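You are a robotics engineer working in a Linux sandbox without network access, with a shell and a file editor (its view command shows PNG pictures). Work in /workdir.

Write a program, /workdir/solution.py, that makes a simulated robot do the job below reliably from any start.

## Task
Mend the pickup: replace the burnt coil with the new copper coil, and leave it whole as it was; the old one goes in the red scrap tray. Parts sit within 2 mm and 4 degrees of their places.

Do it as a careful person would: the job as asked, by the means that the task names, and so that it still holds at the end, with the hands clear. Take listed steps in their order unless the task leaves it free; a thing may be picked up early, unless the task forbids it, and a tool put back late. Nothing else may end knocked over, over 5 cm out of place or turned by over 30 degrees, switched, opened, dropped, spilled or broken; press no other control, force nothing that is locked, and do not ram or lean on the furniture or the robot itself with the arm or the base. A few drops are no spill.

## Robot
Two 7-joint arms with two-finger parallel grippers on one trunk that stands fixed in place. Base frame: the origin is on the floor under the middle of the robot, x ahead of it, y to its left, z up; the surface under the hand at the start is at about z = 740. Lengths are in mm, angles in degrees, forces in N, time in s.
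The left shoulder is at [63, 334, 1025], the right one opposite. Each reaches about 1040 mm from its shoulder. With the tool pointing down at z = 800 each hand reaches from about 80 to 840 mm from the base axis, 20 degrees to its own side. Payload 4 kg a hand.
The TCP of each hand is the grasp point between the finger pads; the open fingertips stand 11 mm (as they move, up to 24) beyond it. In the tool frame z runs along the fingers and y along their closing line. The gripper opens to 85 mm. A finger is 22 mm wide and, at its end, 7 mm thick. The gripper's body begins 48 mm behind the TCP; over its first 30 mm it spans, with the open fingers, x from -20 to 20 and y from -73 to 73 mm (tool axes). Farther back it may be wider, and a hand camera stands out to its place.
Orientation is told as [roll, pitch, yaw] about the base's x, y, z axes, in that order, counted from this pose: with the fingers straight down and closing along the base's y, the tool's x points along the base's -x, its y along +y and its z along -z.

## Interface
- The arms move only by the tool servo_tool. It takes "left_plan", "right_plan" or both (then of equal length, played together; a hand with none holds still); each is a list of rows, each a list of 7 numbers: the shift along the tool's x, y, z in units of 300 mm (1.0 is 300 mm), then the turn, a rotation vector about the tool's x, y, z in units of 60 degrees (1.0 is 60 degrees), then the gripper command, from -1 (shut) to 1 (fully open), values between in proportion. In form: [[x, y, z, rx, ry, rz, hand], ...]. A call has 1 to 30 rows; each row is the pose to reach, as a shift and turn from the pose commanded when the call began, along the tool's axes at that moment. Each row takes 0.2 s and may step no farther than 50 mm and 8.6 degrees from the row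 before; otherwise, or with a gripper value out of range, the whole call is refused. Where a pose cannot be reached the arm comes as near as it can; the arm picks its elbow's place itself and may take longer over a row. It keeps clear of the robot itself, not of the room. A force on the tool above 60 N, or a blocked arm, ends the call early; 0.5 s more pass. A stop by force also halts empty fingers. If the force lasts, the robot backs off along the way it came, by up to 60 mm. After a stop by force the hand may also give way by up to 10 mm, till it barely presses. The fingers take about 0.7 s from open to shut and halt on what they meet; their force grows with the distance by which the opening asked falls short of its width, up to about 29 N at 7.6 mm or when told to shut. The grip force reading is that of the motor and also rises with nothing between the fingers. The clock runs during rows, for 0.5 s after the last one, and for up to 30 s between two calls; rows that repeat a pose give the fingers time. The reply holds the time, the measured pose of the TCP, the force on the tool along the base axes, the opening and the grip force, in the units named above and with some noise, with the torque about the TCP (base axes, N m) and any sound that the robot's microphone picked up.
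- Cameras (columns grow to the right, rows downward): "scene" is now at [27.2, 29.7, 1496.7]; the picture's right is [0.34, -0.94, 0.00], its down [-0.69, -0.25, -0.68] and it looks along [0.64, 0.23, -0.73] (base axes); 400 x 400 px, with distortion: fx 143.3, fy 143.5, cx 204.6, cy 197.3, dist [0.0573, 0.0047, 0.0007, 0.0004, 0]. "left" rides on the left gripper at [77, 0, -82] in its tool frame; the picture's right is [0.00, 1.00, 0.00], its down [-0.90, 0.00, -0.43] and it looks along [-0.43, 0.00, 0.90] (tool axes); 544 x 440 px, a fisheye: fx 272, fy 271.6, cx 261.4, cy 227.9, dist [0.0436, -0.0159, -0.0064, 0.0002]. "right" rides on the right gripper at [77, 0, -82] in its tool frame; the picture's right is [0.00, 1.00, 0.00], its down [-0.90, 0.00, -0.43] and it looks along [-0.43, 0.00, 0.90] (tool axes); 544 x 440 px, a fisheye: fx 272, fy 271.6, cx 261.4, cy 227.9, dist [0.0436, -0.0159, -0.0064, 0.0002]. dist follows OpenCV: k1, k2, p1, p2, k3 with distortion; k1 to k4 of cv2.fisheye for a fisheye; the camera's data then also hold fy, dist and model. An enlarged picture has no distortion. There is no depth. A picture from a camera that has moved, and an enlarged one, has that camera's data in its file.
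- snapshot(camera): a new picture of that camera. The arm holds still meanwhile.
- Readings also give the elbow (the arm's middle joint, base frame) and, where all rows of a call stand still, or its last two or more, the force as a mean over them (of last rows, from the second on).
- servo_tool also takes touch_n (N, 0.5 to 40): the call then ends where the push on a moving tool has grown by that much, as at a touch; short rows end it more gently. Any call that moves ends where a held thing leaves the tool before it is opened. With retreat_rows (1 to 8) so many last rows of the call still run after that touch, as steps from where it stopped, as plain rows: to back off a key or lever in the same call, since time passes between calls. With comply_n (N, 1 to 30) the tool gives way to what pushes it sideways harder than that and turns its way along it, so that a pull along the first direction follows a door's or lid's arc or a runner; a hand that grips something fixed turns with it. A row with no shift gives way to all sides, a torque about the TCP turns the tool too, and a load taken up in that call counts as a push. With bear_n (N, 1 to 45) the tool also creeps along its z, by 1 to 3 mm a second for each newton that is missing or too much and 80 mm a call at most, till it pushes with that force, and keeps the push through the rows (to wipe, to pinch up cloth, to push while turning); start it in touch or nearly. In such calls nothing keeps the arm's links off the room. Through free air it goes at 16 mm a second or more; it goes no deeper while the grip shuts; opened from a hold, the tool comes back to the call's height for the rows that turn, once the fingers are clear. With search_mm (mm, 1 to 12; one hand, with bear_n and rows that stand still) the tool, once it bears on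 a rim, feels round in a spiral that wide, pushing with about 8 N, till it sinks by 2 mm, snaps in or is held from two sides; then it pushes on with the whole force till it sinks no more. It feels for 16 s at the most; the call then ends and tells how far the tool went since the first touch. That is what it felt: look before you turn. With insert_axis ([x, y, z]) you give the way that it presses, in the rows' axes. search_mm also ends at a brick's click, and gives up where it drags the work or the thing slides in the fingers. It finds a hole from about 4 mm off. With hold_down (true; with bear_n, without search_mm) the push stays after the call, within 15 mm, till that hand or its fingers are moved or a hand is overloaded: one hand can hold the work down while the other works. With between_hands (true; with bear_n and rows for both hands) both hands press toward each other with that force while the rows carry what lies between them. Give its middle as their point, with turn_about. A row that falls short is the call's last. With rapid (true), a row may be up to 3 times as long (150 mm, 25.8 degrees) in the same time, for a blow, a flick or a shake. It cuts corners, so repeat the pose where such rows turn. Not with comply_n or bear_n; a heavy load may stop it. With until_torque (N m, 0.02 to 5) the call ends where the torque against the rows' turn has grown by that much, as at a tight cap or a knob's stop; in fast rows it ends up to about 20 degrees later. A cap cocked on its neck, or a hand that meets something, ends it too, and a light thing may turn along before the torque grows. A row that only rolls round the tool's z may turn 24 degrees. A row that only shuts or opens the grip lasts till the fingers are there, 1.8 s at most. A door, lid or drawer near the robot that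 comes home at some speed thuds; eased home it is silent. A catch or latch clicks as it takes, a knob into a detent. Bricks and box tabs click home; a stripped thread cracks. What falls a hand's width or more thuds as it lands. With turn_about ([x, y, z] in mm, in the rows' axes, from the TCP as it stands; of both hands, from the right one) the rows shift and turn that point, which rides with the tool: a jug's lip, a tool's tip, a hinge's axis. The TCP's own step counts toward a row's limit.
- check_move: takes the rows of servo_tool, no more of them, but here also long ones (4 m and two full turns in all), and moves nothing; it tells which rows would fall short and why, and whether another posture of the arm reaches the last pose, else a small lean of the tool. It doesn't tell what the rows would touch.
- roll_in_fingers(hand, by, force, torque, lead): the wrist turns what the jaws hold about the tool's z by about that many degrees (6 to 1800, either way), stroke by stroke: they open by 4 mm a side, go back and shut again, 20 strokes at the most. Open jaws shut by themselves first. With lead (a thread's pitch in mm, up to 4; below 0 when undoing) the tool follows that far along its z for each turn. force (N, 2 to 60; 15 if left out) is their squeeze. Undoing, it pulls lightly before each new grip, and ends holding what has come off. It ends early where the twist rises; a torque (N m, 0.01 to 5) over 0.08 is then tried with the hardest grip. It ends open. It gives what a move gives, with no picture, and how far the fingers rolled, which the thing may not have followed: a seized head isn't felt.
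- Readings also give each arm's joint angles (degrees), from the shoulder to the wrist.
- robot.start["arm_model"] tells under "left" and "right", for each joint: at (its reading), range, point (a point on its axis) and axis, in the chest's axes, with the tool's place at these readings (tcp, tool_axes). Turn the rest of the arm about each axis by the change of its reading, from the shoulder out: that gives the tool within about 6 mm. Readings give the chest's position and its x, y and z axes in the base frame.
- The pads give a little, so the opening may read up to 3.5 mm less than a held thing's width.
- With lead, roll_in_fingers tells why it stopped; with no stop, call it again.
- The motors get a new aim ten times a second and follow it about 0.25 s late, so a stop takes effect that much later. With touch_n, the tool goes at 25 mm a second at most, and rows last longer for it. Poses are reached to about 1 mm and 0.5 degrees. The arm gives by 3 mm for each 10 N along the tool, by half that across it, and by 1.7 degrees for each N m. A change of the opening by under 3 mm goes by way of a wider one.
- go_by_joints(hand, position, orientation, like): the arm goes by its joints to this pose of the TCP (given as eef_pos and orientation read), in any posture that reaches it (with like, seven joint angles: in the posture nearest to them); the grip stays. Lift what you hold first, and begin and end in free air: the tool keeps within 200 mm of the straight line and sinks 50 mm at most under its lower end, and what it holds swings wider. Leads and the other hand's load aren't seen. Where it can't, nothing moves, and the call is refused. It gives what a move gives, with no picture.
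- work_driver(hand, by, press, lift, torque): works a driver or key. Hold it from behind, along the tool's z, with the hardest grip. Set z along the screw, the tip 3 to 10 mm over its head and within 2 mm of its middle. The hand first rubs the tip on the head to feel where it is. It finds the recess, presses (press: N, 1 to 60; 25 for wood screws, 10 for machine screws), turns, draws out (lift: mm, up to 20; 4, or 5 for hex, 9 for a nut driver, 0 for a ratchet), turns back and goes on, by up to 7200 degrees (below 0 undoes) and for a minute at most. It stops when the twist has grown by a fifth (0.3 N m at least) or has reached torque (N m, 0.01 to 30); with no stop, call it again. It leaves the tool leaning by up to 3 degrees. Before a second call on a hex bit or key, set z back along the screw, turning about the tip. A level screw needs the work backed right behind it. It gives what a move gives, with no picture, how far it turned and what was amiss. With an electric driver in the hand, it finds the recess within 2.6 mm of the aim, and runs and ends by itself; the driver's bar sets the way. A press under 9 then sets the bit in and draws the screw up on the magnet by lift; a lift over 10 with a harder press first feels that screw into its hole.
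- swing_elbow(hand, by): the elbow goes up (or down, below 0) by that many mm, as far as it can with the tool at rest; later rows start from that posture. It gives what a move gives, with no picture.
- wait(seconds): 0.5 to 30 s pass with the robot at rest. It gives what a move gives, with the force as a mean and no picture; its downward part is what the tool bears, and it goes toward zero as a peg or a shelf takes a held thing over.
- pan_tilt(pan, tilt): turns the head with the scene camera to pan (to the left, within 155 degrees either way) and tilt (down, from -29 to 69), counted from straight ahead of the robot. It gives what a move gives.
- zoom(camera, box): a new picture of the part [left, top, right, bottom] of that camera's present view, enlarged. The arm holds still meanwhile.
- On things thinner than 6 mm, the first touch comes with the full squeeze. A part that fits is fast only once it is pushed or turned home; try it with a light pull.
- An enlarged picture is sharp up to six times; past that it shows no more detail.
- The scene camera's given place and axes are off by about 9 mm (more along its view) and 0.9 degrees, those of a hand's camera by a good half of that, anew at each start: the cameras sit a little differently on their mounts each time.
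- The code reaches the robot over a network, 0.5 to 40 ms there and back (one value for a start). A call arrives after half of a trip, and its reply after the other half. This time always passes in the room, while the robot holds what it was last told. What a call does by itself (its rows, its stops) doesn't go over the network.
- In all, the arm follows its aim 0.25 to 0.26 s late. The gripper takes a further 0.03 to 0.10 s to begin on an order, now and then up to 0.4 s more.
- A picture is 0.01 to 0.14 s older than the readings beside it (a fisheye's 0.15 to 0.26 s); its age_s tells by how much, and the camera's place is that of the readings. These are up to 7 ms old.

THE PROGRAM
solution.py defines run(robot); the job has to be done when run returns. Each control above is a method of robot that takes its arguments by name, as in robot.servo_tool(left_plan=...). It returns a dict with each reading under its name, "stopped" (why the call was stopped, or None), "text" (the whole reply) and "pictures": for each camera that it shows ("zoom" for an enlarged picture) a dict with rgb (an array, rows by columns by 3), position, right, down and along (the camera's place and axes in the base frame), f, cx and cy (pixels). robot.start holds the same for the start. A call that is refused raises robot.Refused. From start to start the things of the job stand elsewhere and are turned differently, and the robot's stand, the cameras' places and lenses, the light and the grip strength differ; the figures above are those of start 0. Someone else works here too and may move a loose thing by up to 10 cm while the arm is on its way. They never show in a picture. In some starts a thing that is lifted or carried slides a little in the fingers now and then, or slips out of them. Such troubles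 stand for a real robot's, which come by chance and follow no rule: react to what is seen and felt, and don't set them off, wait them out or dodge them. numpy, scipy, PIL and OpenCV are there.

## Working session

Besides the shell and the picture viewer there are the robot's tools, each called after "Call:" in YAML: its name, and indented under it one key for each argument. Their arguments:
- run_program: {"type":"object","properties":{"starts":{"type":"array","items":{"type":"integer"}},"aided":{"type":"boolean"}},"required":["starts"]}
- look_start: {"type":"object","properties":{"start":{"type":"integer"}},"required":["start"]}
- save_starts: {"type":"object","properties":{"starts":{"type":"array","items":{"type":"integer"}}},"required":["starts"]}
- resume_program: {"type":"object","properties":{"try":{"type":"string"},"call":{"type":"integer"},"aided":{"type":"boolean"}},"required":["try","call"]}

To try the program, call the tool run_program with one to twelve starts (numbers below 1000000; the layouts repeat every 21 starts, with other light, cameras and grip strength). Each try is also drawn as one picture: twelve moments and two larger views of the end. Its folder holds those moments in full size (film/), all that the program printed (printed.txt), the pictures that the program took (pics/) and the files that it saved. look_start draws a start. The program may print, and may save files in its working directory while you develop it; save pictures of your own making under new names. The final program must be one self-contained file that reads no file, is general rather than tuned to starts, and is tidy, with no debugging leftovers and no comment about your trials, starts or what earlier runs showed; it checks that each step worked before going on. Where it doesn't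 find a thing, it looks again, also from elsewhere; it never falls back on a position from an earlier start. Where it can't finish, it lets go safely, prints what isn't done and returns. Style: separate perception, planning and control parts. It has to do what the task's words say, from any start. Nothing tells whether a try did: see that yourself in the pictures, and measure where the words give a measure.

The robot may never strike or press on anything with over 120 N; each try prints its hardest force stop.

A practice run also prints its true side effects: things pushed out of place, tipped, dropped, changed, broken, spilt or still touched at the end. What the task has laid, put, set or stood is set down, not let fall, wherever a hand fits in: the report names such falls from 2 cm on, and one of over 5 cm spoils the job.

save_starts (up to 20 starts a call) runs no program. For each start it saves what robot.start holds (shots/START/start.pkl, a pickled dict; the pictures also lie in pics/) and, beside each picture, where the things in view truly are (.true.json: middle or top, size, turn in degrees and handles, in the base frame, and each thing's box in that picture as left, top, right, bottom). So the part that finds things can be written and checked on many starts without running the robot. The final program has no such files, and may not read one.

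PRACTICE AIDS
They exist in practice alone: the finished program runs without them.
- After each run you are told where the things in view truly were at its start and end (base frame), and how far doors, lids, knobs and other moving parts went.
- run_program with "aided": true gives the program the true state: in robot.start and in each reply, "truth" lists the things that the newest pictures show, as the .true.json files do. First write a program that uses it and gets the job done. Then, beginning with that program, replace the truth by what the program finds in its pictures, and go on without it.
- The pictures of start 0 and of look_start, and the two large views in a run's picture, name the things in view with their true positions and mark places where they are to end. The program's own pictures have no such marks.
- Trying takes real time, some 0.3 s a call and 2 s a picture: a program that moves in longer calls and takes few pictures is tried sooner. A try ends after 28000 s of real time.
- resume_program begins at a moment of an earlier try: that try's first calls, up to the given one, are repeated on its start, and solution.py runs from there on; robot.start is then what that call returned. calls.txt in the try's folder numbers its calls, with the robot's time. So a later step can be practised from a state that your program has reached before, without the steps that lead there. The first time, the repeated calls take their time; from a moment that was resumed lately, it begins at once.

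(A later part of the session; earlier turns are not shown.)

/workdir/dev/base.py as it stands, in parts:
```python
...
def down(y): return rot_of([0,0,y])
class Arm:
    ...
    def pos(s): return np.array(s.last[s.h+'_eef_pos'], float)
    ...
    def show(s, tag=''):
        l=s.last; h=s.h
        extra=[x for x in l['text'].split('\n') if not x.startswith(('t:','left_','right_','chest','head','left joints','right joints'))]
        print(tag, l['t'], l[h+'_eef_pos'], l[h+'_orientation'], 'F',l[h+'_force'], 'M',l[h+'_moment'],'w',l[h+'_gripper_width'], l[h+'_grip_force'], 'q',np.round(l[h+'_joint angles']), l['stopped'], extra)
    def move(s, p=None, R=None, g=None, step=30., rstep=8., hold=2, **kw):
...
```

Call:
run_program:
  starts: [0]
  aided: true

```text
start 0: the program ran to its end; ended at 159 s after 116 calls; force stops 0; side effects: pr coil is still touched; picture: runs/005_start0/film.png
truly, at the start (base frame, mm): copper coil middle [624.0, 269.0, 747.0], turned 96.0 degrees; pickup cover middle [705.0, 250.0, 780.0], turned -90.0 degrees; scrap top [765.0, 400.0, 744.0], turned -90.0 degrees; steel rule middle [520.0, 640.0, 940.0], turned 8.0 degrees; beaker of water middle [360.0, 670.0, 995.0], turned 0.0 degrees; masking tape middle [580.0, 730.0, 952.0], turned 0.0 degrees; open-ended spanner middle [215.0, 621.0, 941.0], turned 5.0 degrees; tremolo spring middle [478.0, 755.0, 944.0], turned 75.0 degrees; red scrap tray middle [765.0, 400.0, 751.0], turned -90.0 degrees; brass thumb nut middle [610.0, 11.0, 745.0], turned -90.0 degrees; brass thumb nut middle [610.0, 54.0, 745.0], turned -90.0 degrees; brass thumb nut middle [610.0, -32.0, 745.0], turned -90.0 degrees; glass cleaning dish middle [370.0, 780.0, 958.0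], turned 0.0 degrees; brass thumb nut middle [610.0, -75.0, 745.0], turned -90.0 degrees; spacer middle [675.0, 11.0, 745.0], turned -90.0 degrees; spacer middle [675.0, 54.0, 745.0], turned -90.0 degrees
truly, at the end (base frame, mm): copper coil middle [705.0, 249.0, 785.0], turned 90.0 degrees; pickup cover middle [540.0, 349.0, 749.0], turned -90.0 degrees; burnt coil middle [765.0, 401.0, 751.0], turned -90.0 degrees; scrap top [765.0, 400.0, 744.0], turned -90.0 degrees; red scrap tray middle [765.0, 400.0, 751.0], turned -90.0 degrees; brass thumb nut middle [610.0, 54.0, 745.0], turned -90.0 degrees; pickup leaflet middle [946.0, 326.0, 873.0], turned -93.0 degrees; brass thumb nut middle [610.0, 11.0, 745.0], turned -90.0 degrees; pedal shell middle [785.0, -14.0, 760.0], turned -93.0 degrees; brass thumb nut middle [610.0, -32.0, 745.0], turned -90.0 degrees; brass thumb nut middle [610.0, -75.0, 745.0], turned -90.0 degrees; pedal base middle [640.0, -200.0, 768.0], turned -90.0 degrees
0.3, -1.2] M [0.01, 0.03, -0.01] w 29.9 28.5 q [ 19.  61.  32.  55. -30.  72. -82.] None []
lift 30 124.2 [705.2, 249.8, 826.2] [0.0, 0.0, -90.0] F [0.1, 0.0, -0.4] M [-0.01, 0.0, 0.0] w 29.9 29.3 q [ 19.  60.  33.  54. -29.  73. -82.] None []
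[{'name': 'burnt coil', 'centre': [705.0, 251.0, 807.0], 'size': [79.0, 30.0, 14.0], 'yaw': -90.0, 'tilt': 0, 'foot_top_z': [800.0, 814.0]}]
 126.3 [764.0, 400.4, 826.6] [0.0, 0.0, -90.0] F [0.4, -0.4, -0.9] M [-0.01, -0.01, 0.01] w 29.9 29.0 q [  0.  71.  31.  27. -29.  86. -77.] None []
 128.8 [765.8, 399.5, 780.5] [0.0, 0.0, -90.0] F [0.0, 0.2, -1.3] M [-0.05, 0.0, -0.01] w 29.9 28.6 q [  1.  73.  30.  30. -29.  81. -76.] None []
set 131.1 [765.0, 400.4, 770.2] [0.0, 0.0, -90.0] F [-0.3, -0.1, -0.7] M [-0.04, -0.01, 0.01] w 29.9 28.9 q [  1.  74.  30.  31. -30.  80. -76.] stopped in row 9 (left hand): the force on the tool changed by as much as was asked; the commanded pose now lies on the row's line, as far along as the tool got ["stopped in row 9 (left hand): the force on the tool changed by as much as was asked; the commanded pose now lies on the row's line, as far along as the tool got"]
open 132.6 [765.0, 400.4, 770.2] [0.0, 0.0, -90.0] F [-0.5, 0.2, -0.4] M [0.02, -0.03, 0.05] w 42.0 0.1 q [  1.  74.  30.  31. -30.  80. -76.] None []
[{'name': 'burnt coil', 'centre': [765.0, 401.0, 751.0], 'size': [79.0, 30.0, 14.0], 'yaw': -90.0, 'tilt': 0, 'foot_top_z': [744.0, 758.0]}]
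grip 151.2 [624.7, 269.6, 766.2] [0.3, 0.2, 96.1] F [-0.2, -0.2, 0.3] M [0.0, -0.03, -0.02] w 30.1 29.3 q [  0.  53. -11.  79.  11.  50.  70.] None []
over 155.2 [704.8, 249.8, 822.7] [-0.1, -0.1, 90.2] F [-0.5, 0.9, -0.4] M [-0.02, 0.0, 0.0] w 30.1 28.9 q [  2.  59. -13.  53.  12.  69.  77.] None []
[{'name': 'copper coil', 'centre': [705.0, 249.0, 804.0], 'size': [79.0, 30.0, 14.0], 'yaw': 90.0, 'tilt': 1, 'foot_top_z': [796.0, 811.0]}]
ins 159.4 [704.7, 250.0, 804.4] [-0.1, -0.2, 90.2] F [-0.4, 2.1, -1.3] M [0.05, -0.01, 0.02] w 30.1 29.1 q [  2.  60. -12.  54.  12.  67.  76.] stopped in row 18 (left hand): the force on the tool changed by as much as was asked; the commanded pose now lies on the row's line, as far along as the tool got ["stopped in row 18 (left hand): the force on the tool changed by as much as was asked; the commanded pose now lies on the row's line, as far along as the tool got"]
[{'name': 'copper coil', 'centre': [705.0, 249.0, 785.0], 'size': [79.0, 30.0, 14.0], 'yaw': 90.0, 'tilt': 1, 'foot_top_z': [778.0, 793.0]}]
```

```bash
cd /workdir/runs/005_start0; ls . ; cut -c1-190 printed.txt | sed 's/ q \[[^]]*\]//' | head -60; cat > /workdir/dev/ms.py <<'EOF'
import sys, cv2, numpy as np, pickle
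S=pickle.load(open(sys.argv[1],'rb')); cols=int(sys.argv[2]); tags=sys.argv[3:]
if not tags: print([(i,s['tag']) for i,s in enumerate(S)]); sys.exit()
L=[S[int(t)] if t.isdigit() else [s for s in S if s['tag']==t][0] for t in tags]
ims=[s['rgb'][:,:,::-1] for s in L]
h=max(i.shape[0] for i in ims); w=max(i.shape[1] for i in ims)
rows=(len(ims)+cols-1)//cols
M=np.zeros((rows*h,cols*w,3),np.uint8)
for k,(i,s) in enumerate(zip(ims,L)):
    r,c=divmod(k,cols); M[r*h:r*h+i.shape[0],c*w:c*w+i.shape[1]]=i
    cv2.putText(M,s['tag'],(c*w+4,r*h+14),0,0.45,(0,255,255),1)
cv2.imwrite('/tmp/m.png',M)
EOF
python3 /workdir/dev/ms.py shots.pkl 3 'cover -90 830' 'cover grasp' 'cover held' burnt 'burnt held' pins coil 'coil over' 'coil in'
```

```text
calls.txt
film
film.png
pics
printed.txt
shots.pkl
solution.py
 7.6 [499.9, 299.5, 949.3] [-0.3, 0.2, -89.8] F [-0.6, 0.1, 0.5] M [0.0, 0.0, 0.0] w 85.0 0.0 None []
dict_keys(['stopped', 'text', 'taken', 'truth', 'pictures'])
taken
touch 85 17.2 [520.6, 298.9, 750.8] [0.0, 0.3, -90.3] F [-0.2, -0.2, 1.2] M [0.03, 0.04, 0.0] w 85.0 0.4 stopped in row 22 (left hand): the force on th
touch 60 24.6 [518.8, 299.5, 758.9] [0.1, 0.2, -90.1] F [-0.5, 1.3, 0.7] M [-0.01, 0.03, 0.02] w 60.2 0.2 stopped in row 17 (left hand): the force on t
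touch 45 31.3 [520.1, 300.5, 761.8] [-0.2, -0.1, -90.0] F [0.5, -0.1, -0.4] M [-0.04, 0.04, 0.0] w 45.0 0.0 stopped in row 13 (left hand): the force on
touch 37 38.0 [520.5, 299.6, 763.0] [-0.2, 0.0, -90.0] F [-0.1, 0.1, -0.5] M [-0.04, 0.01, -0.01] w 37.2 0.1 stopped in row 13 (left hand): the force o
touch 30 44.6 [518.6, 299.7, 763.6] [0.2, 0.1, -90.0] F [0.9, -0.3, 1.4] M [-0.02, 0.01, 0.0] w 30.2 0.1 stopped in row 13 (left hand): the force on th
touch 0 51.0 [520.0, 300.1, 764.0] [0.2, 0.1, -90.0] F [0.2, -0.7, 0.3] M [0.04, -0.03, 0.01] w 0.0 20.8 stopped in row 12 (left hand): the force on th
view -90 880 56.4 [705.3, 249.3, 881.3] [0.1, 0.0, -90.0] F [0.0, -0.4, 0.6] M [0.0, -0.05, 0.01] w 85.1 0.0 None []
view -90 830 58.8 [704.7, 249.9, 829.4] [0.1, 0.0, -90.0] F [0.3, 0.3, -0.4] M [-0.03, 0.02, 0.0] w 85.1 0.1 None []
view -180 880 63.3 [706.1, 250.2, 879.7] [-0.1, -0.1, 179.9] F [-0.3, 0.0, 0.0] M [0.01, 0.03, -0.03] w 85.1 0.1 None []
view -180 830 65.8 [705.1, 250.8, 829.7] [0.4, 0.1, -179.6] F [0.1, -0.5, -0.8] M [0.05, -0.02, 0.03] w 85.1 0.1 None []
view -270 880 70.2 [704.8, 249.3, 880.6] [0.1, 0.2, 90.1] F [0.1, -0.3, 0.4] M [-0.01, 0.03, 0.01] w 85.1 0.1 None []
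view -270 830 72.7 [705.0, 250.5, 830.5] [-0.1, 0.0, 90.1] F [0.0, -0.2, 0.1] M [-0.03, -0.01, 0.04] w 85.1 0.1 None []
[{'name': 'copper coil', 'centre': [624.0, 269.0, 747.0], 'size': [79.0, 30.0, 14.0], 'yaw': 96.0, 'tilt': 0, 'foot_top_z': [740.0, 754.0]}, {'name': 'pickup cover', 'centre': [705.0, 250.0,
at cover 82.9 [705.6, 249.8, 796.8] [-0.1, -0.1, -90.0] F [-1.0, 0.4, -0.3] M [0.01, -0.01, 0.02] w 55.3 0.0 None []
grip 84.7 [705.2, 249.8, 796.9] [-0.2, -0.1, -90.0] F [-1.9, 0.5, 0.9] M [0.03, 0.02, 0.03] w 36.6 29.1 None []
lift 2 86.0 [705.1, 249.8, 797.0] [-0.1, 0.0, -90.0] F [3.0, 0.1, -4.6] M [-0.09, 0.46, -0.08] w 36.6 28.8 None []
lift 4 87.5 [705.1, 249.8, 802.6] [0.3, 0.1, -90.0] F [0.1, 0.5, 0.0] M [-0.02, -0.01, -0.02] w 36.6 29.0 None ['heard: pop']
lift 6 88.6 [705.1, 249.8, 802.5] [0.2, 0.1, -90.0] F [0.3, -0.2, -0.8] M [0.0, 0.03, -0.01] w 36.6 28.6 None []
lift 10 90.2 [705.2, 250.0, 808.3] [-0.3, -0.1, -90.0] F [1.0, 0.6, 0.1] M [-0.01, 0.03, 0.01] w 36.6 29.0 None []
lift 15 91.5 [704.2, 248.8, 811.3] [0.2, 0.1, -90.0] F [-0.6, -0.2, -1.0] M [-0.03, 0.01, -0.01] w 36.6 29.4 None []
lift 20 93.0 [705.6, 251.0, 817.8] [-0.3, 0.0, -90.0] F [0.4, 0.9, 0.2] M [-0.02, 0.01, -0.02] w 36.6 28.8 None []
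lift 30 94.9 [704.3, 249.3, 826.2] [0.2, 0.1, -90.0] F [0.3, -0.1, 0.4] M [-0.03, 0.01, 0.02] w 36.6 28.5 None []
[{'name': 'pickup cover', 'centre': [704.0, 250.0, 809.0], 'size': [87.0, 37.0, 19.0], 'yaw': -90.0, 'tilt': 0, 'foot_top_z': [799.0, 819.0]}] [{'name': 'burnt coil', 'centre': [705.0, 250.0
set 102.1 [540.6, 349.0, 766.9] [-0.1, -0.1, -90.1] F [-1.0, 0.1, 0.1] M [0.0, -0.05, 0.01] w 36.6 28.6 stopped in row 10 (left hand): the force on the
open 103.6 [540.6, 349.0, 766.9] [-0.1, -0.1, -89.6] F [-0.6, -0.2, 0.3] M [0.02, 0.0, 0.02] w 55.2 0.1 None []
[{'name': 'pickup cover', 'centre': [540.0, 349.0, 749.0], 'size': [87.0, 37.0, 19.0], 'yaw': -90.0, 'tilt': 0, 'foot_top_z': [740.0, 759.0]}]
at burnt 112.2 [705.2, 249.3, 796.0] [0.1, 0.3, -90.1] F [0.6, -0.3, 0.3] M [0.02, 0.02, 0.0] w 50.1 0.0 None []
grip 113.9 [705.5, 249.7, 796.2] [0.3, -0.2, -90.0] F [-0.5, -0.4, 1.6] M [0.0, -0.01, -0.01] w 29.9 28.0 None []
lift 2 115.1 [705.1, 249.1, 797.5] [-0.3, 0.1, -90.0] F [-0.1, -0.2, -0.1] M [-0.03, -0.01, -0.01] w 29.9 29.2 None []
lift 4 116.4 [704.3, 249.6, 799.9] [0.1, 0.2, -90.1] F [-0.5, -1.7, 0.0] M [-0.01, 0.01, -0.03] w 29.9 28.9 None []
lift 6 117.7 [704.9, 249.9, 802.1] [0.0, 0.0, -90.0] F [0.5, -0.8, -0.1] M [-0.06, 0.02, -0.01] w 29.9 28.7 None []
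lift 10 119.0 [704.6, 249.7, 806.4] [0.0, 0.0, -90.0] F [-0.1, -1.0, -0.1] M [-0.04, 0.02, 0.02] w 29.9 28.6 None []
lift 15 120.5 [705.5, 249.6, 810.4] [0.0, 0.0, -90.0] F [0.7, 0.6, 0.0] M [-0.04, -0.01, 0.01] w 29.9 28.8 None []
lift 20 122.1 [704.4, 251.3, 816.0] [0.0, 0.0, -90.0] F [-0.2, -0.3, -1.2] M [0.01, 0.03, -0.01] w 29.9 28.5 None []
lift 30 124.2 [705.2, 249.8, 826.2] [0.0, 0.0, -90.0] F [0.1, 0.0, -0.4] M [-0.01, 0.0, 0.0] w 29.9 29.3 None []
[{'name': 'burnt coil', 'centre': [705.0, 251.0, 807.0], 'size': [79.0, 30.0, 14.0], 'yaw': -90.0, 'tilt': 0, 'foot_top_z': [800.0, 814.0]}]
 126.3 [764.0, 400.4, 826.6] [0.0, 0.0, -90.0] F [0.4, -0.4, -0.9] M [-0.01, -0.01, 0.01] w 29.9 29.0 None []
 128.8 [765.8, 399.5, 780.5] [0.0, 0.0, -90.0] F [0.0, 0.2, -1.3] M [-0.05, 0.0, -0.01] w 29.9 28.6 None []
set 131.1 [765.0, 400.4, 770.2] [0.0, 0.0, -90.0] F [-0.3, -0.1, -0.7] M [-0.04, -0.01, 0.01] w 29.9 28.9 stopped in row 9 (left hand): the force on th
open 132.6 [765.0, 400.4, 770.2] [0.0, 0.0, -90.0] F [-0.5, 0.2, -0.4] M [0.02, -0.03, 0.05] w 42.0 0.1 None []
[{'name': 'burnt coil', 'centre': [765.0, 401.0, 751.0], 'size': [79.0, 30.0, 14.0], 'yaw': -90.0, 'tilt': 0, 'foot_top_z': [744.0, 758.0]}]
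grip 151.2 [624.7, 269.6, 766.2] [0.3, 0.2, 96.1] F [-0.2, -0.2, 0.3] M [0.0, -0.03, -0.02] w 30.1 29.3 None []
over 155.2 [704.8, 249.8, 822.7] [-0.1, -0.1, 90.2] F [-0.5, 0.9, -0.4] M [-0.02, 0.0, 0.0] w 30.1 28.9 None []
[{'name': 'copper coil', 'centre': [705.0, 249.0, 804.0], 'size': [79.0, 30.0, 14.0], 'yaw': 90.0, 'tilt': 1, 'foot_top_z': [796.0, 811.0]}]
ins 159.4 [704.7, 250.0, 804.4] [-0.1, -0.2, 90.2] F [-0.4, 2.1, -1.3] M [0.05, -0.01, 0.02] w 30.1 29.1 stopped in row 18 (left hand): the force on th
[{'name': 'copper coil', 'centre': [705.0, 249.0, 785.0], 'size': [79.0, 30.0, 14.0], 'yaw': 90.0, 'tilt': 1, 'foot_top_z': [778.0, 793.0]}]
```

View /tmp/m.png

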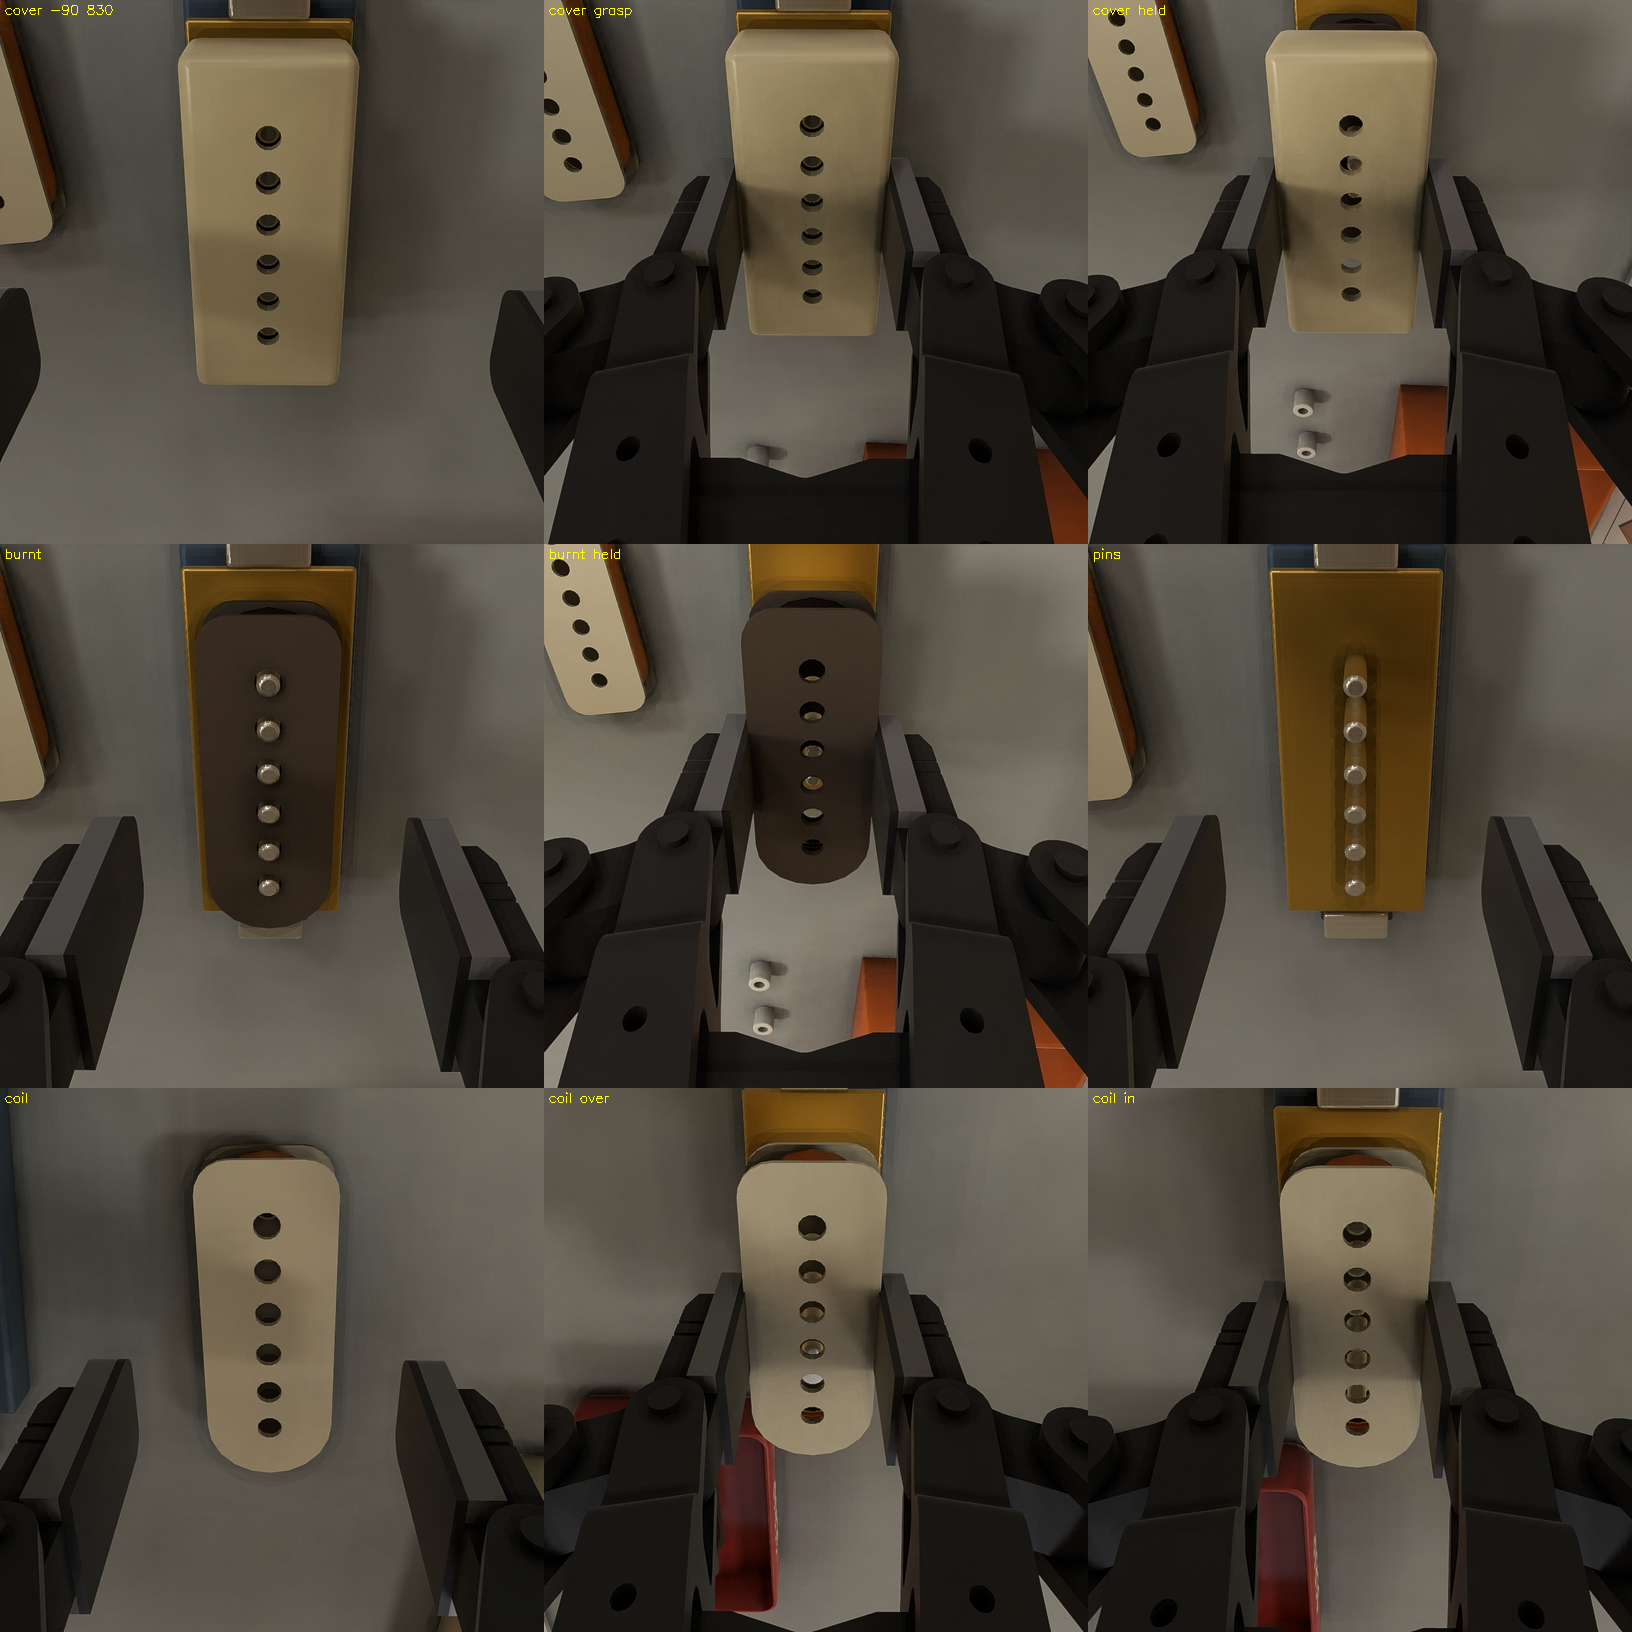

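```bash
cd /workdir; cat dev/base.py > solution.py; cat >> solution.py <<'EOF'
def run(robot):
    a = Arm(robot, 'left'); b = Arm(robot,'right')
    b.move([375,-300,1070], down(30))
    a.move([600, 300, 850], down(-90)); a.show()
    p=a.pos(); R=down(-90)
    rng=np.random.default_rng(0)
    for size in (0,0.1,0.3,1,3,10):
        for k in range(7):
            d=rng.normal(size=3); d*=size/np.linalg.norm(d)
            p0=a.pos()
            a.last=robot.servo_tool(left_plan=[[*(d/300),0,0,0,1]]*3)
            p=p+R@d
            print(size, 'cmd',R@d,'err',a.pos()-p,'steperr',a.pos()-p0-R@d, a.last['left_orientation'])
    for k in range(6):
        a.last=robot.wait(seconds=1); print('wait',a.pos()-p,a.last['left_orientation'],a.last['left_force'],a.last['left_moment'])
    for k in range(12):
        d=np.array([0,0,2.0]); p0=a.pos()
        a.last=robot.servo_tool(left_plan=[[*(d/300),0,0,0,1]]*2)
        p=p+R@d
        print('down2 err',a.pos()-p,'steperr',a.pos()-p0-R@d, a.last['left_orientation'])
    r=robot.check_move(left_plan=[[0,0.9,0,0,0,0,1]]); print(r)
    r=robot.check_move(left_plan=[[0,0.1,0,0,0,0,1]]); print(r)
    r=robot.check_move(left_plan=[[0,0,0,0,0,-2,1]]); print(r)
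EOF
```

```text
(no output)
```

Call:
run_program:
  starts: [0]

```text
start 0: the program ran to its end; ended at 75 s after 65 calls; force stops 0; side effects: none; picture: runs/006_start0/film.png
truly, at the start (base frame, mm): copper coil middle [624.0, 269.0, 747.0], turned 96.0 degrees; pickup cover middle [705.0, 250.0, 780.0], turned -90.0 degrees; scrap top [765.0, 400.0, 744.0], turned -90.0 degrees; steel rule middle [520.0, 640.0, 940.0], turned 8.0 degrees; beaker of water middle [360.0, 670.0, 995.0], turned 0.0 degrees; masking tape middle [580.0, 730.0, 952.0], turned 0.0 degrees; open-ended spanner middle [215.0, 621.0, 941.0], turned 5.0 degrees; tremolo spring middle [478.0, 755.0, 944.0], turned 75.0 degrees; red scrap tray middle [765.0, 400.0, 751.0], turned -90.0 degrees; brass thumb nut middle [610.0, 11.0, 745.0], turned -90.0 degrees; brass thumb nut middle [610.0, 54.0, 745.0], turned -90.0 degrees; brass thumb nut middle [610.0, -32.0, 745.0], turned -90.0 degrees; glass cleaning dish middle [370.0, 780.0, 958.0], turned 0.0 degrees; brass thumb nut middle [610.0, -75.0, 745.0], turned -90.0 degrees; spacer middle [675.0, 11.0, 745.0], turned -90.0 degrees; spacer middle [675.0, 54.0, 745.0], turned -90.0 degrees
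truly, at the end (base frame, mm): copper coil middle [624.0, 269.0, 747.0], turned 96.0 degrees; pickup cover middle [705.0, 250.0, 780.0], turned -90.0 degrees; scrap top [765.0, 400.0, 744.0], turned -90.0 degrees; red scrap tray middle [765.0, 400.0, 751.0], turned -90.0 degrees; brass thumb nut middle [610.0, 54.0, 745.0], turned -90.0 degrees; spacer middle [675.0, 54.0, 745.0], turned -90.0 degrees; brass thumb nut middle [610.0, 11.0, 745.0], turned -90.0 degrees; spacer middle [675.0, 11.0, 745.0], turned -90.0 degrees; brass thumb nut middle [610.0, -32.0, 745.0], turned -90.0 degrees; spacer middle [675.0, -32.0, 745.0], turned -90.0 degrees; pickup leaflet middle [946.0, 326.0, 873.0], turned -93.0 degrees; pedal shell middle [785.0, -14.0, 760.0], turned -93.0 degrees; brass thumb nut middle [610.0, -75.0, 745.0], turned -90.0 degrees; spacer middle [675.0, -75.0, 745.0], turned -90.0 degrees; steel rule middle [520.0, 640.0, 940.0], turned 8.0 degrees; pedal base middle [640.0, -200.0, 768.0], turned -90.0 degrees
  0.85] steperr [-0.17 -0.12 -0.05] [0.2, 0.2, -89.8]
10 cmd [-4.32  3.96 -8.1 ] err [-0.64 -2.32  1.36] steperr [-0.68  0.04  0.5 ] [0.2, 0.2, -89.8]
10 cmd [ 5.24  4.51 -7.23] err [-0.28 -0.93  0.69] steperr [ 0.36  1.39 -0.67] [0.1, 0.2, -89.8]
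10 cmd [ 7.3   6.81 -0.65] err [0.12 0.76 1.74] steperr [0.4  1.69 1.05] [0.2, 0.2, -89.7]
10 cmd [-0.83 -8.77  4.73] err [0.65 0.04 1.61] steperr [ 0.53 -0.73 -0.13] [0.2, 0.2, -89.8]
wait [0.55 0.04 1.51] [0.2, 0.2, -89.8] [0.1, -0.1, -0.5] [-0.02, -0.01, -0.01]
wait [0.55 0.14 1.51] [0.2, 0.2, -89.8] [0.9, -0.7, 0.5] [-0.03, 0.02, 0.01]
wait [0.55 0.14 1.51] [0.2, 0.2, -89.8] [-0.7, 0.1, 0.2] [0.01, -0.01, 0.01]
wait [0.55 0.14 1.51] [0.2, 0.2, -89.8] [0.6, 0.1, 0.1] [0.03, 0.01, -0.03]
wait [0.55 0.14 1.51] [0.2, 0.2, -89.8] [1.0, 0.0, 0.6] [-0.01, 0.0, -0.01]
wait [0.55 0.14 1.51] [0.2, 0.2, -89.8] [-0.3, -0.1, -0.4] [0.02, 0.01, -0.02]
down2 err [0.65 0.24 1.01] steperr [ 0.1  0.1 -0.5] [0.2, 0.2, -89.8]
down2 err [0.45 0.44 0.91] steperr [-0.2  0.2 -0.1] [0.1, 0.2, -89.8]
down2 err [0.85 0.44 0.71] steperr [ 0.4  0.  -0.2] [0.2, 0.2, -89.8]
down2 err [ 0.85 -0.66  1.21] steperr [ 0.  -1.1  0.5] [0.2, 0.2, -89.8]
down2 err [ 0.75 -0.56  0.71] steperr [-0.1  0.1 -0.5] [0.1, 0.2, -89.8]
down2 err [ 0.45 -0.66  0.51] steperr [-0.3 -0.1 -0.2] [0.1, 0.2, -89.8]
down2 err [-0.35 -0.96  0.31] steperr [-0.8 -0.3 -0.2] [0.2, 0.2, -89.8]
down2 err [-0.25 -0.86  0.21] steperr [ 0.1  0.1 -0.1] [0.1, 0.2, -89.8]
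down2 err [-0.15 -0.76  0.51] steperr [0.1 0.1 0.3] [0.2, 0.2, -89.8]
down2 err [ 0.15 -0.86  0.51] steperr [ 0.3 -0.1  0. ] [0.1, 0.2, -89.8]
down2 err [-0.55  0.34  0.61] steperr [-0.7  1.2  0.1] [0.1, 0.2, -89.8]
down2 err [-0.25  0.24  0.41] steperr [ 0.3 -0.1 -0.2] [0.1, 0.2, -89.8]
{'stopped': None, 'text': 'left hand would fall short: row 1 (row 1: joint 4 at its end (1 is at the shoulder); short by 80.0 mm and 0.0 degrees; no clear posture reaches the last pose from here; it does with the tool turned by [0.0, -30.0, 0.0] degrees about the base axes)', 'left hand would fall short': 'row 1 (row 1: joint 4 at its end (1 is at the shoulder); short by 80.0 mm and 0.0 degrees; no clear posture reaches the last pose from here; it does with the tool turned by [0.0, -30.0, 0.0] degrees about the base axes)', 'pictures': {}}
{'stopped': None, 'text': 'every row is in reach', 'every row is in reach': '', 'pictures': {}}
{'stopped': None, 'text': 'every row is in reach', 'every row is in reach': '', 'pictures': {}}
```

```bash
cd /workdir; head -45 runs/006_start0/printed.txt
```

```text
 7.6 [600.0, 300.0, 849.3] [0.2, 0.2, -89.8] F [-0.6, 0.1, 0.5] M [0.0, 0.0, 0.0] w 85.0 0.0 q [ 22.  45.  32.  84. -26.  59. -73.] None []
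0 cmd [0. 0. 0.] err [0.  0.  0.2] steperr [0.  0.  0.2] [0.2, 0.2, -89.8]
0 cmd [0. 0. 0.] err [0.  0.  0.1] steperr [ 0.   0.  -0.1] [0.2, 0.2, -89.8]
0 cmd [0. 0. 0.] err [0.  0.  0.1] steperr [0. 0. 0.] [0.2, 0.2, -89.8]
0 cmd [0. 0. 0.] err [0.  0.  0.1] steperr [0. 0. 0.] [0.2, 0.2, -89.8]
0 cmd [0. 0. 0.] err [0.  0.  0.1] steperr [0. 0. 0.] [0.2, 0.2, -89.8]
0 cmd [0. 0. 0.] err [0.  0.  0.1] steperr [0. 0. 0.] [0.2, 0.2, -89.8]
0 cmd [0. 0. 0.] err [0.  0.  0.1] steperr [0. 0. 0.] [0.2, 0.2, -89.8]
0.1 cmd [-0.04  0.09 -0.02] err [ 0.04 -0.09  0.12] steperr [ 0.04 -0.09  0.02] [0.2, 0.2, -89.8]
0.1 cmd [0.01 0.08 0.06] err [ 0.03 -0.16  0.06] steperr [-0.01 -0.08 -0.06] [0.2, 0.2, -89.8]
0.1 cmd [-0.04 -0.09 -0.02] err [ 0.08 -0.08  0.08] steperr [0.04 0.09 0.02] [0.2, 0.2, -89.8]
0.1 cmd [-0.02 -0.1   0.02] err [0.1  0.02 0.06] steperr [ 0.02  0.1  -0.02] [0.2, 0.2, -89.8]
0.1 cmd [ 0.03  0.08 -0.05] err [ 0.07 -0.06  0.12] steperr [-0.03 -0.08  0.05] [0.2, 0.2, -89.8]
0.1 cmd [-0.01 -0.06 -0.08] err [0.08 0.   0.19] steperr [0.01 0.06 0.08] [0.2, 0.2, -89.8]
0.1 cmd [-0.05  0.06 -0.06] err [ 0.13 -0.06  0.25] steperr [ 0.05 -0.06  0.06] [0.2, 0.2, -89.8]
0.3 cmd [ 0.15  0.26 -0.05] err [-0.02 -0.31  0.3 ] steperr [-0.15 -0.26  0.05] [0.2, 0.2, -89.8]
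0.3 cmd [ 0.18 -0.04 -0.24] err [0.6  0.13 0.44] steperr [0.62 0.44 0.14] [0.2, 0.2, -89.8]
0.3 cmd [ 0.17  0.24 -0.05] err [ 0.53 -0.11  0.69] steperr [-0.07 -0.24  0.25] [0.2, 0.2, -89.8]
0.3 cmd [-0.   -0.26 -0.14] err [0.43 0.15 0.73] steperr [-0.1   0.26  0.04] [0.2, 0.2, -89.8]
0.3 cmd [ 0.08 -0.27 -0.09] err [0.35 0.42 0.83] steperr [-0.08  0.27  0.09] [0.2, 0.2, -89.8]
0.3 cmd [-0.23  0.14  0.13] err [0.58 0.29 0.7 ] steperr [ 0.23 -0.14 -0.13] [0.2, 0.2, -89.8]
0.3 cmd [-0.16 -0.06 -0.24] err [-0.46  0.15  0.74] steperr [-1.04 -0.14  0.04] [0.2, 0.2, -89.8]
1 cmd [ 0.51 -0.76  0.4 ] err [-0.56  0.01  0.64] steperr [-0.11 -0.14 -0.1 ] [0.2, 0.2, -89.8]
1 cmd [ 0.61  0.73 -0.29] err [-0.68  0.78  0.83] steperr [-0.11  0.77  0.19] [0.2, 0.2, -89.8]
1 cmd [ 0.02 -0.95 -0.3 ] err [-0.3   0.83  1.23] steperr [0.38 0.05 0.4 ] [0.2, 0.2, -89.8]
1 cmd [-0.28  0.46 -0.84] err [-0.71 -0.03  1.07] steperr [-0.42 -0.86 -0.16] [0.2, 0.2, -89.8]
1 cmd [-0.38 -0.76 -0.53] err [-0.33  0.93  0.5 ] steperr [ 0.38  0.96 -0.57] [0.2, 0.2, -89.8]
1 cmd [ 1.    0.02 -0.09] err [-0.13  0.4   0.9 ] steperr [ 0.2  -0.52  0.39] [0.2, 0.2, -89.8]
1 cmd [-0.29 -0.48  0.83] err [-0.74  0.38  1.17] steperr [-0.61 -0.02  0.27] [0.2, 0.2, -89.8]
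3 cmd [ 1.23 -2.49 -1.13] err [-0.17 -0.23  0.6 ] steperr [ 0.57 -0.61 -0.57] [0.1, 0.2, -89.8]
3 cmd [-1.    1.72 -2.24] err [-0.37  0.45  0.85] steperr [-0.2   0.68  0.24] [0.2, 0.2, -89.8]
3 cmd [ 2.85 -0.52  0.78] err [0.28 0.57 0.66] steperr [ 0.65  0.12 -0.18] [0.2, 0.2, -89.8]
3 cmd [ 0.58 -1.71 -2.4 ] err [0.3  0.18 0.86] steperr [ 0.02 -0.39  0.2 ] [0.2, 0.2, -89.8]
3 cmd [-1.19  0.33  2.73] err [0.29 0.85 0.43] steperr [-0.01  0.67 -0.43] [0.2, 0.2, -89.8]
3 cmd [ 0.84 -2.35 -1.66] err [-0.25 -0.39  1.09] steperr [-0.54 -1.25  0.66] [0.2, 0.2, -89.8]
3 cmd [-2.31 -0.35 -1.88] err [ 0.16 -0.54  1.07] steperr [ 0.41 -0.15 -0.02] [0.2, 0.2, -89.8]
10 cmd [-4.48 -8.04 -3.9 ] err [-0.06 -1.7   1.67] steperr [-0.22 -1.16  0.6 ] [0.2, 0.2, -89.8]
10 cmd [ 1.64 -9.55  2.47] err [ 0.2  -2.25  0.9 ] steperr [ 0.26 -0.55 -0.77] [0.2, 0.2, -89.8]
10 cmd [-3.13  4.52 -8.35] err [ 0.03 -2.36  0.85] steperr [-0.17 -0.12 -0.05] [0.2, 0.2, -89.8]
10 cmd [-4.32  3.96 -8.1 ] err [-0.64 -2.32  1.36] steperr [-0.68  0.04  0.5 ] [0.2, 0.2, -89.8]
10 cmd [ 5.24  4.51 -7.23] err [-0.28 -0.93  0.69] steperr [ 0.36  1.39 -0.67] [0.1, 0.2, -89.8]
10 cmd [ 7.3   6.81 -0.65] err [0.12 0.76 1.74] steperr [0.4  1.69 1.05] [0.2, 0.2, -89.7]
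10 cmd [-0.83 -8.77  4.73] err [0.65 0.04 1.61] steperr [ 0.53 -0.73 -0.13] [0.2, 0.2, -89.8]
wait [0.55 0.04 1.51] [0.2, 0.2, -89.8] [0.1, -0.1, -0.5] [-0.02, -0.01, -0.01]
wait [0.55 0.14 1.51] [0.2, 0.2, -89.8] [0.9, -0.7, 0.5] [-0.03, 0.02, 0.01]
```

```bash
cd /workdir; python3 -c "
import pickle,cv2,numpy as np
ims=[]
for s in range(20):
    d=pickle.load(open(f'shots/{s}/start.pkl','rb'))
    i=cv2.resize(d['pictures']['left']['rgb'][:,:,::-1],(380,308),interpolation=cv2.INTER_AREA); cv2.putText(i,str(s),(5,20),0,0.7,(0,255,255),2); ims.append(i)
    p=d['pictures']['left']; print(s,p['f'],p['fy'],p['cx'],p['cy'],p['dist'],np.round(p['position']-d['left_eef_pos'],1),p['along'],p['rgb'].shape, np.round(d['left_joint angles']),np.round(d['right_joint angles']),d['right_orientation'])
cv2.imwrite('/tmp/m.png',np.vstack([np.hstack(ims[k*4:k*4+4]) for k in range(5)]))
"
```

```text
0 272.0 271.6 261.4 227.9 [ 0.0436 -0.0159 -0.0064  0.0002] [-76.1  -0.5  81.2] [ 0.4308  0.0012 -0.9024] (440, 544, 3) [  36.   27.   67.   94.  -26.   76. -144.] [ 52.  23.   5.  74.  -2.  84. 134.] [0.0, 0.0, 0.0]
1 272.0 271.6 261.4 227.9 [ 0.0436 -0.0159 -0.0064  0.0002] [-76.4  -1.1  81.3] [ 4.300e-01  5.000e-04 -9.028e-01] (440, 544, 3) [   8.   12.   33.   91.   -7.   79. -154.] [ 52.  24.   5.  66.  -2.  90. 132.] [0.1, 0.0, 0.0]
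2 272.0 271.6 261.4 227.9 [ 0.0436 -0.0159 -0.0064  0.0002] [-76.    0.   81.1] [ 4.295e-01 -1.000e-04 -9.031e-01] (440, 544, 3) [  15.   27.   52.   76.  -21.   87. -145.] [ 41.  18.  -4.  83.   1.  80. 136.] [0.0, 0.0, 0.0]
3 272.0 271.6 261.4 227.9 [ 0.0436 -0.0159 -0.0064  0.0002] [-76.7   1.5  81.1] [ 4.308e-01  2.000e-04 -9.025e-01] (440, 544, 3) [  39.   30.   74.   88.  -29.   84. -144.] [ 45.  20.  -1.  82.   0.  78. 134.] [0.1, 0.0, 0.0]
4 272.0 271.6 261.4 227.9 [ 0.0436 -0.0159 -0.0064  0.0002] [-77.8  -0.3  81.1] [ 4.313e-01  2.000e-04 -9.022e-01] (440, 544, 3) [  18.   11.   49.   87.   -9.   86. -149.] [ 48.  21.   2.  76.  -1.  83. 134.] [0.1, -0.1, -0.1]
5 272.0 271.6 261.4 227.9 [ 0.0436 -0.0159 -0.0064  0.0002] [-76.4  -0.7  81.2] [ 4.306e-01  1.000e-04 -9.025e-01] (440, 544, 3) [  12.   24.   47.   87.  -18.   77. -143.] [ 46.  20.   0.  79.  -0.  80. 134.] [0.1, 0.0, 0.0]
6 272.0 271.6 261.4 227.9 [ 0.0436 -0.0159 -0.0064  0.0002] [-77.7   1.1  81.1] [ 0.4295  0.001  -0.9031] (440, 544, 3) [ -18.   24.   27.   80.  -11.   79. -134.] [ 50.  24.   2.  72.  -1.  85. 131.] [0.0, 0.0, 0.0]
7 272.0 271.6 261.4 227.9 [ 0.0436 -0.0159 -0.0064  0.0002] [-76.    1.4  80.9] [ 4.303e-01 -4.000e-04 -9.026e-01] (440, 544, 3) [  19.   26.   55.   75.  -21.   90. -146.] [ 21.  22. -18.  72.   6.  87. 142.] [0.0, 0.0, 0.0]
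8 272.0 271.6 261.4 227.9 [ 0.0436 -0.0159 -0.0064  0.0002] [-76.6   0.8  81. ] [ 4.302e-01  3.000e-04 -9.027e-01] (440, 544, 3) [  33.   23.   65.   86.  -21.   85. -147.] [ 34.  16. -11.  83.   3.  81. 135.] [0.0, 0.0, 0.0]
9 272.0 271.6 261.4 227.9 [ 0.0436 -0.0159 -0.0064  0.0002] [-76.    0.   81.2] [ 4.305e-01  2.000e-04 -9.026e-01] (440, 544, 3) [-60.  35. -97.  91.  34.  93. 144.] [ 40.  19.  -5.  89.   2.  72. 135.] [0.0, 0.0, 0.0]
10 272.0 271.6 261.4 227.9 [ 0.0436 -0.0159 -0.0064  0.0002] [-77.7  -0.7  80.9] [ 4.322e-01 -6.000e-04 -9.019e-01] (440, 544, 3) [  -9.   24.   36.   75.  -14.   85. -136.] [ 45.  19.  -0.  78.   0.  83. 135.] [0.0, 0.0, 0.0]
11 272.0 271.6 261.4 227.9 [ 0.0436 -0.0159 -0.0064  0.0002] [-76.4   1.1  81. ] [ 4.315e-01  2.000e-04 -9.021e-01] (440, 544, 3) [  32.   23.   64.   85.  -21.   84. -149.] [ 43.  19.  -2.  82.   1.  79. 135.] [0.0, 0.0, 0.0]
12 272.0 271.6 261.4 227.9 [ 0.0436 -0.0159 -0.0064  0.0002] [-76.8  -0.9  81.2] [ 0.4306 -0.0012 -0.9026] (440, 544, 3) [  11.   14.   31.   86.   -7.   82. -160.] [  31.    8.   66.   78.   -7.   99. -146.] [-0.1, -0.1, 0.0]
13 272.0 271.6 261.4 227.9 [ 0.0436 -0.0159 -0.0064  0.0002] [-76.   -0.6  81. ] [ 4.326e-01  5.000e-04 -9.016e-01] (440, 544, 3) [  39.   18.   63.   94.  -16.   78. -154.] [ 47.  21.   0.  79.   0.  80. 133.] [0.0, -0.1, 0.0]
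14 272.0 271.6 261.4 227.9 [ 0.0436 -0.0159 -0.0064  0.0002] [-77.8   0.9  81.2] [ 4.308e-01 -6.000e-04 -9.024e-01] (440, 544, 3) [  -3.   25.   38.   83.  -16.   77. -139.] [ 46.  22.  -2.  76.   1.  82. 132.] [0.1, 0.0, -0.1]
15 272.0 271.6 261.4 227.9 [ 0.0436 -0.0159 -0.0064  0.0002] [-77.4   0.6  81.1] [ 4.293e-01  4.000e-04 -9.032e-01] (440, 544, 3) [ -21.   23.   26.   78.  -10.   81. -134.] [ 52.  26.   3.  72.  -1.  82. 130.] [0.1, 0.0, 0.0]
16 272.0 271.6 261.4 227.9 [ 0.0436 -0.0159 -0.0064  0.0002] [-76.    0.7  81.1] [ 0.4313 -0.0027 -0.9023] (440, 544, 3) [  -5.   30.   37.   79.  -18.   77. -138.] [ 50.  27.   0.  80.  -0.  73. 130.] [0.0, 0.0, 0.0]
17 272.0 271.6 261.4 227.9 [ 0.0436 -0.0159 -0.0064  0.0002] [-76.4   0.   81.5] [ 4.309e-01  1.000e-04 -9.024e-01] (440, 544, 3) [   0.   12.   22.   87.   -4.   82. -158.] [ 46.  23.  -1.  86.   0.  71. 133.] [0.0, 0.0, 0.0]
18 272.0 271.6 261.4 227.9 [ 0.0436 -0.0159 -0.0064  0.0002] [-77.3   0.2  80.1] [ 4.283e-01 -4.000e-04 -9.037e-01] (440, 544, 3) [   2.   34.   47.   72.  -24.   84. -138.] [ 49.  23.   1.  76.  -0.  81. 132.] [0.1, 0.0, 0.0]
19 272.0 271.6 261.4 227.9 [ 0.0436 -0.0159 -0.0064  0.0002] [-77.8   1.1  81.2] [ 4.308e-01  7.000e-04 -9.024e-01] (440, 544, 3) [   8.   26.   47.   76.  -19.   86. -144.] [ 42.  19.  -3.  86.   1.  74. 135.] [0.0, 0.0, 0.0]
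```

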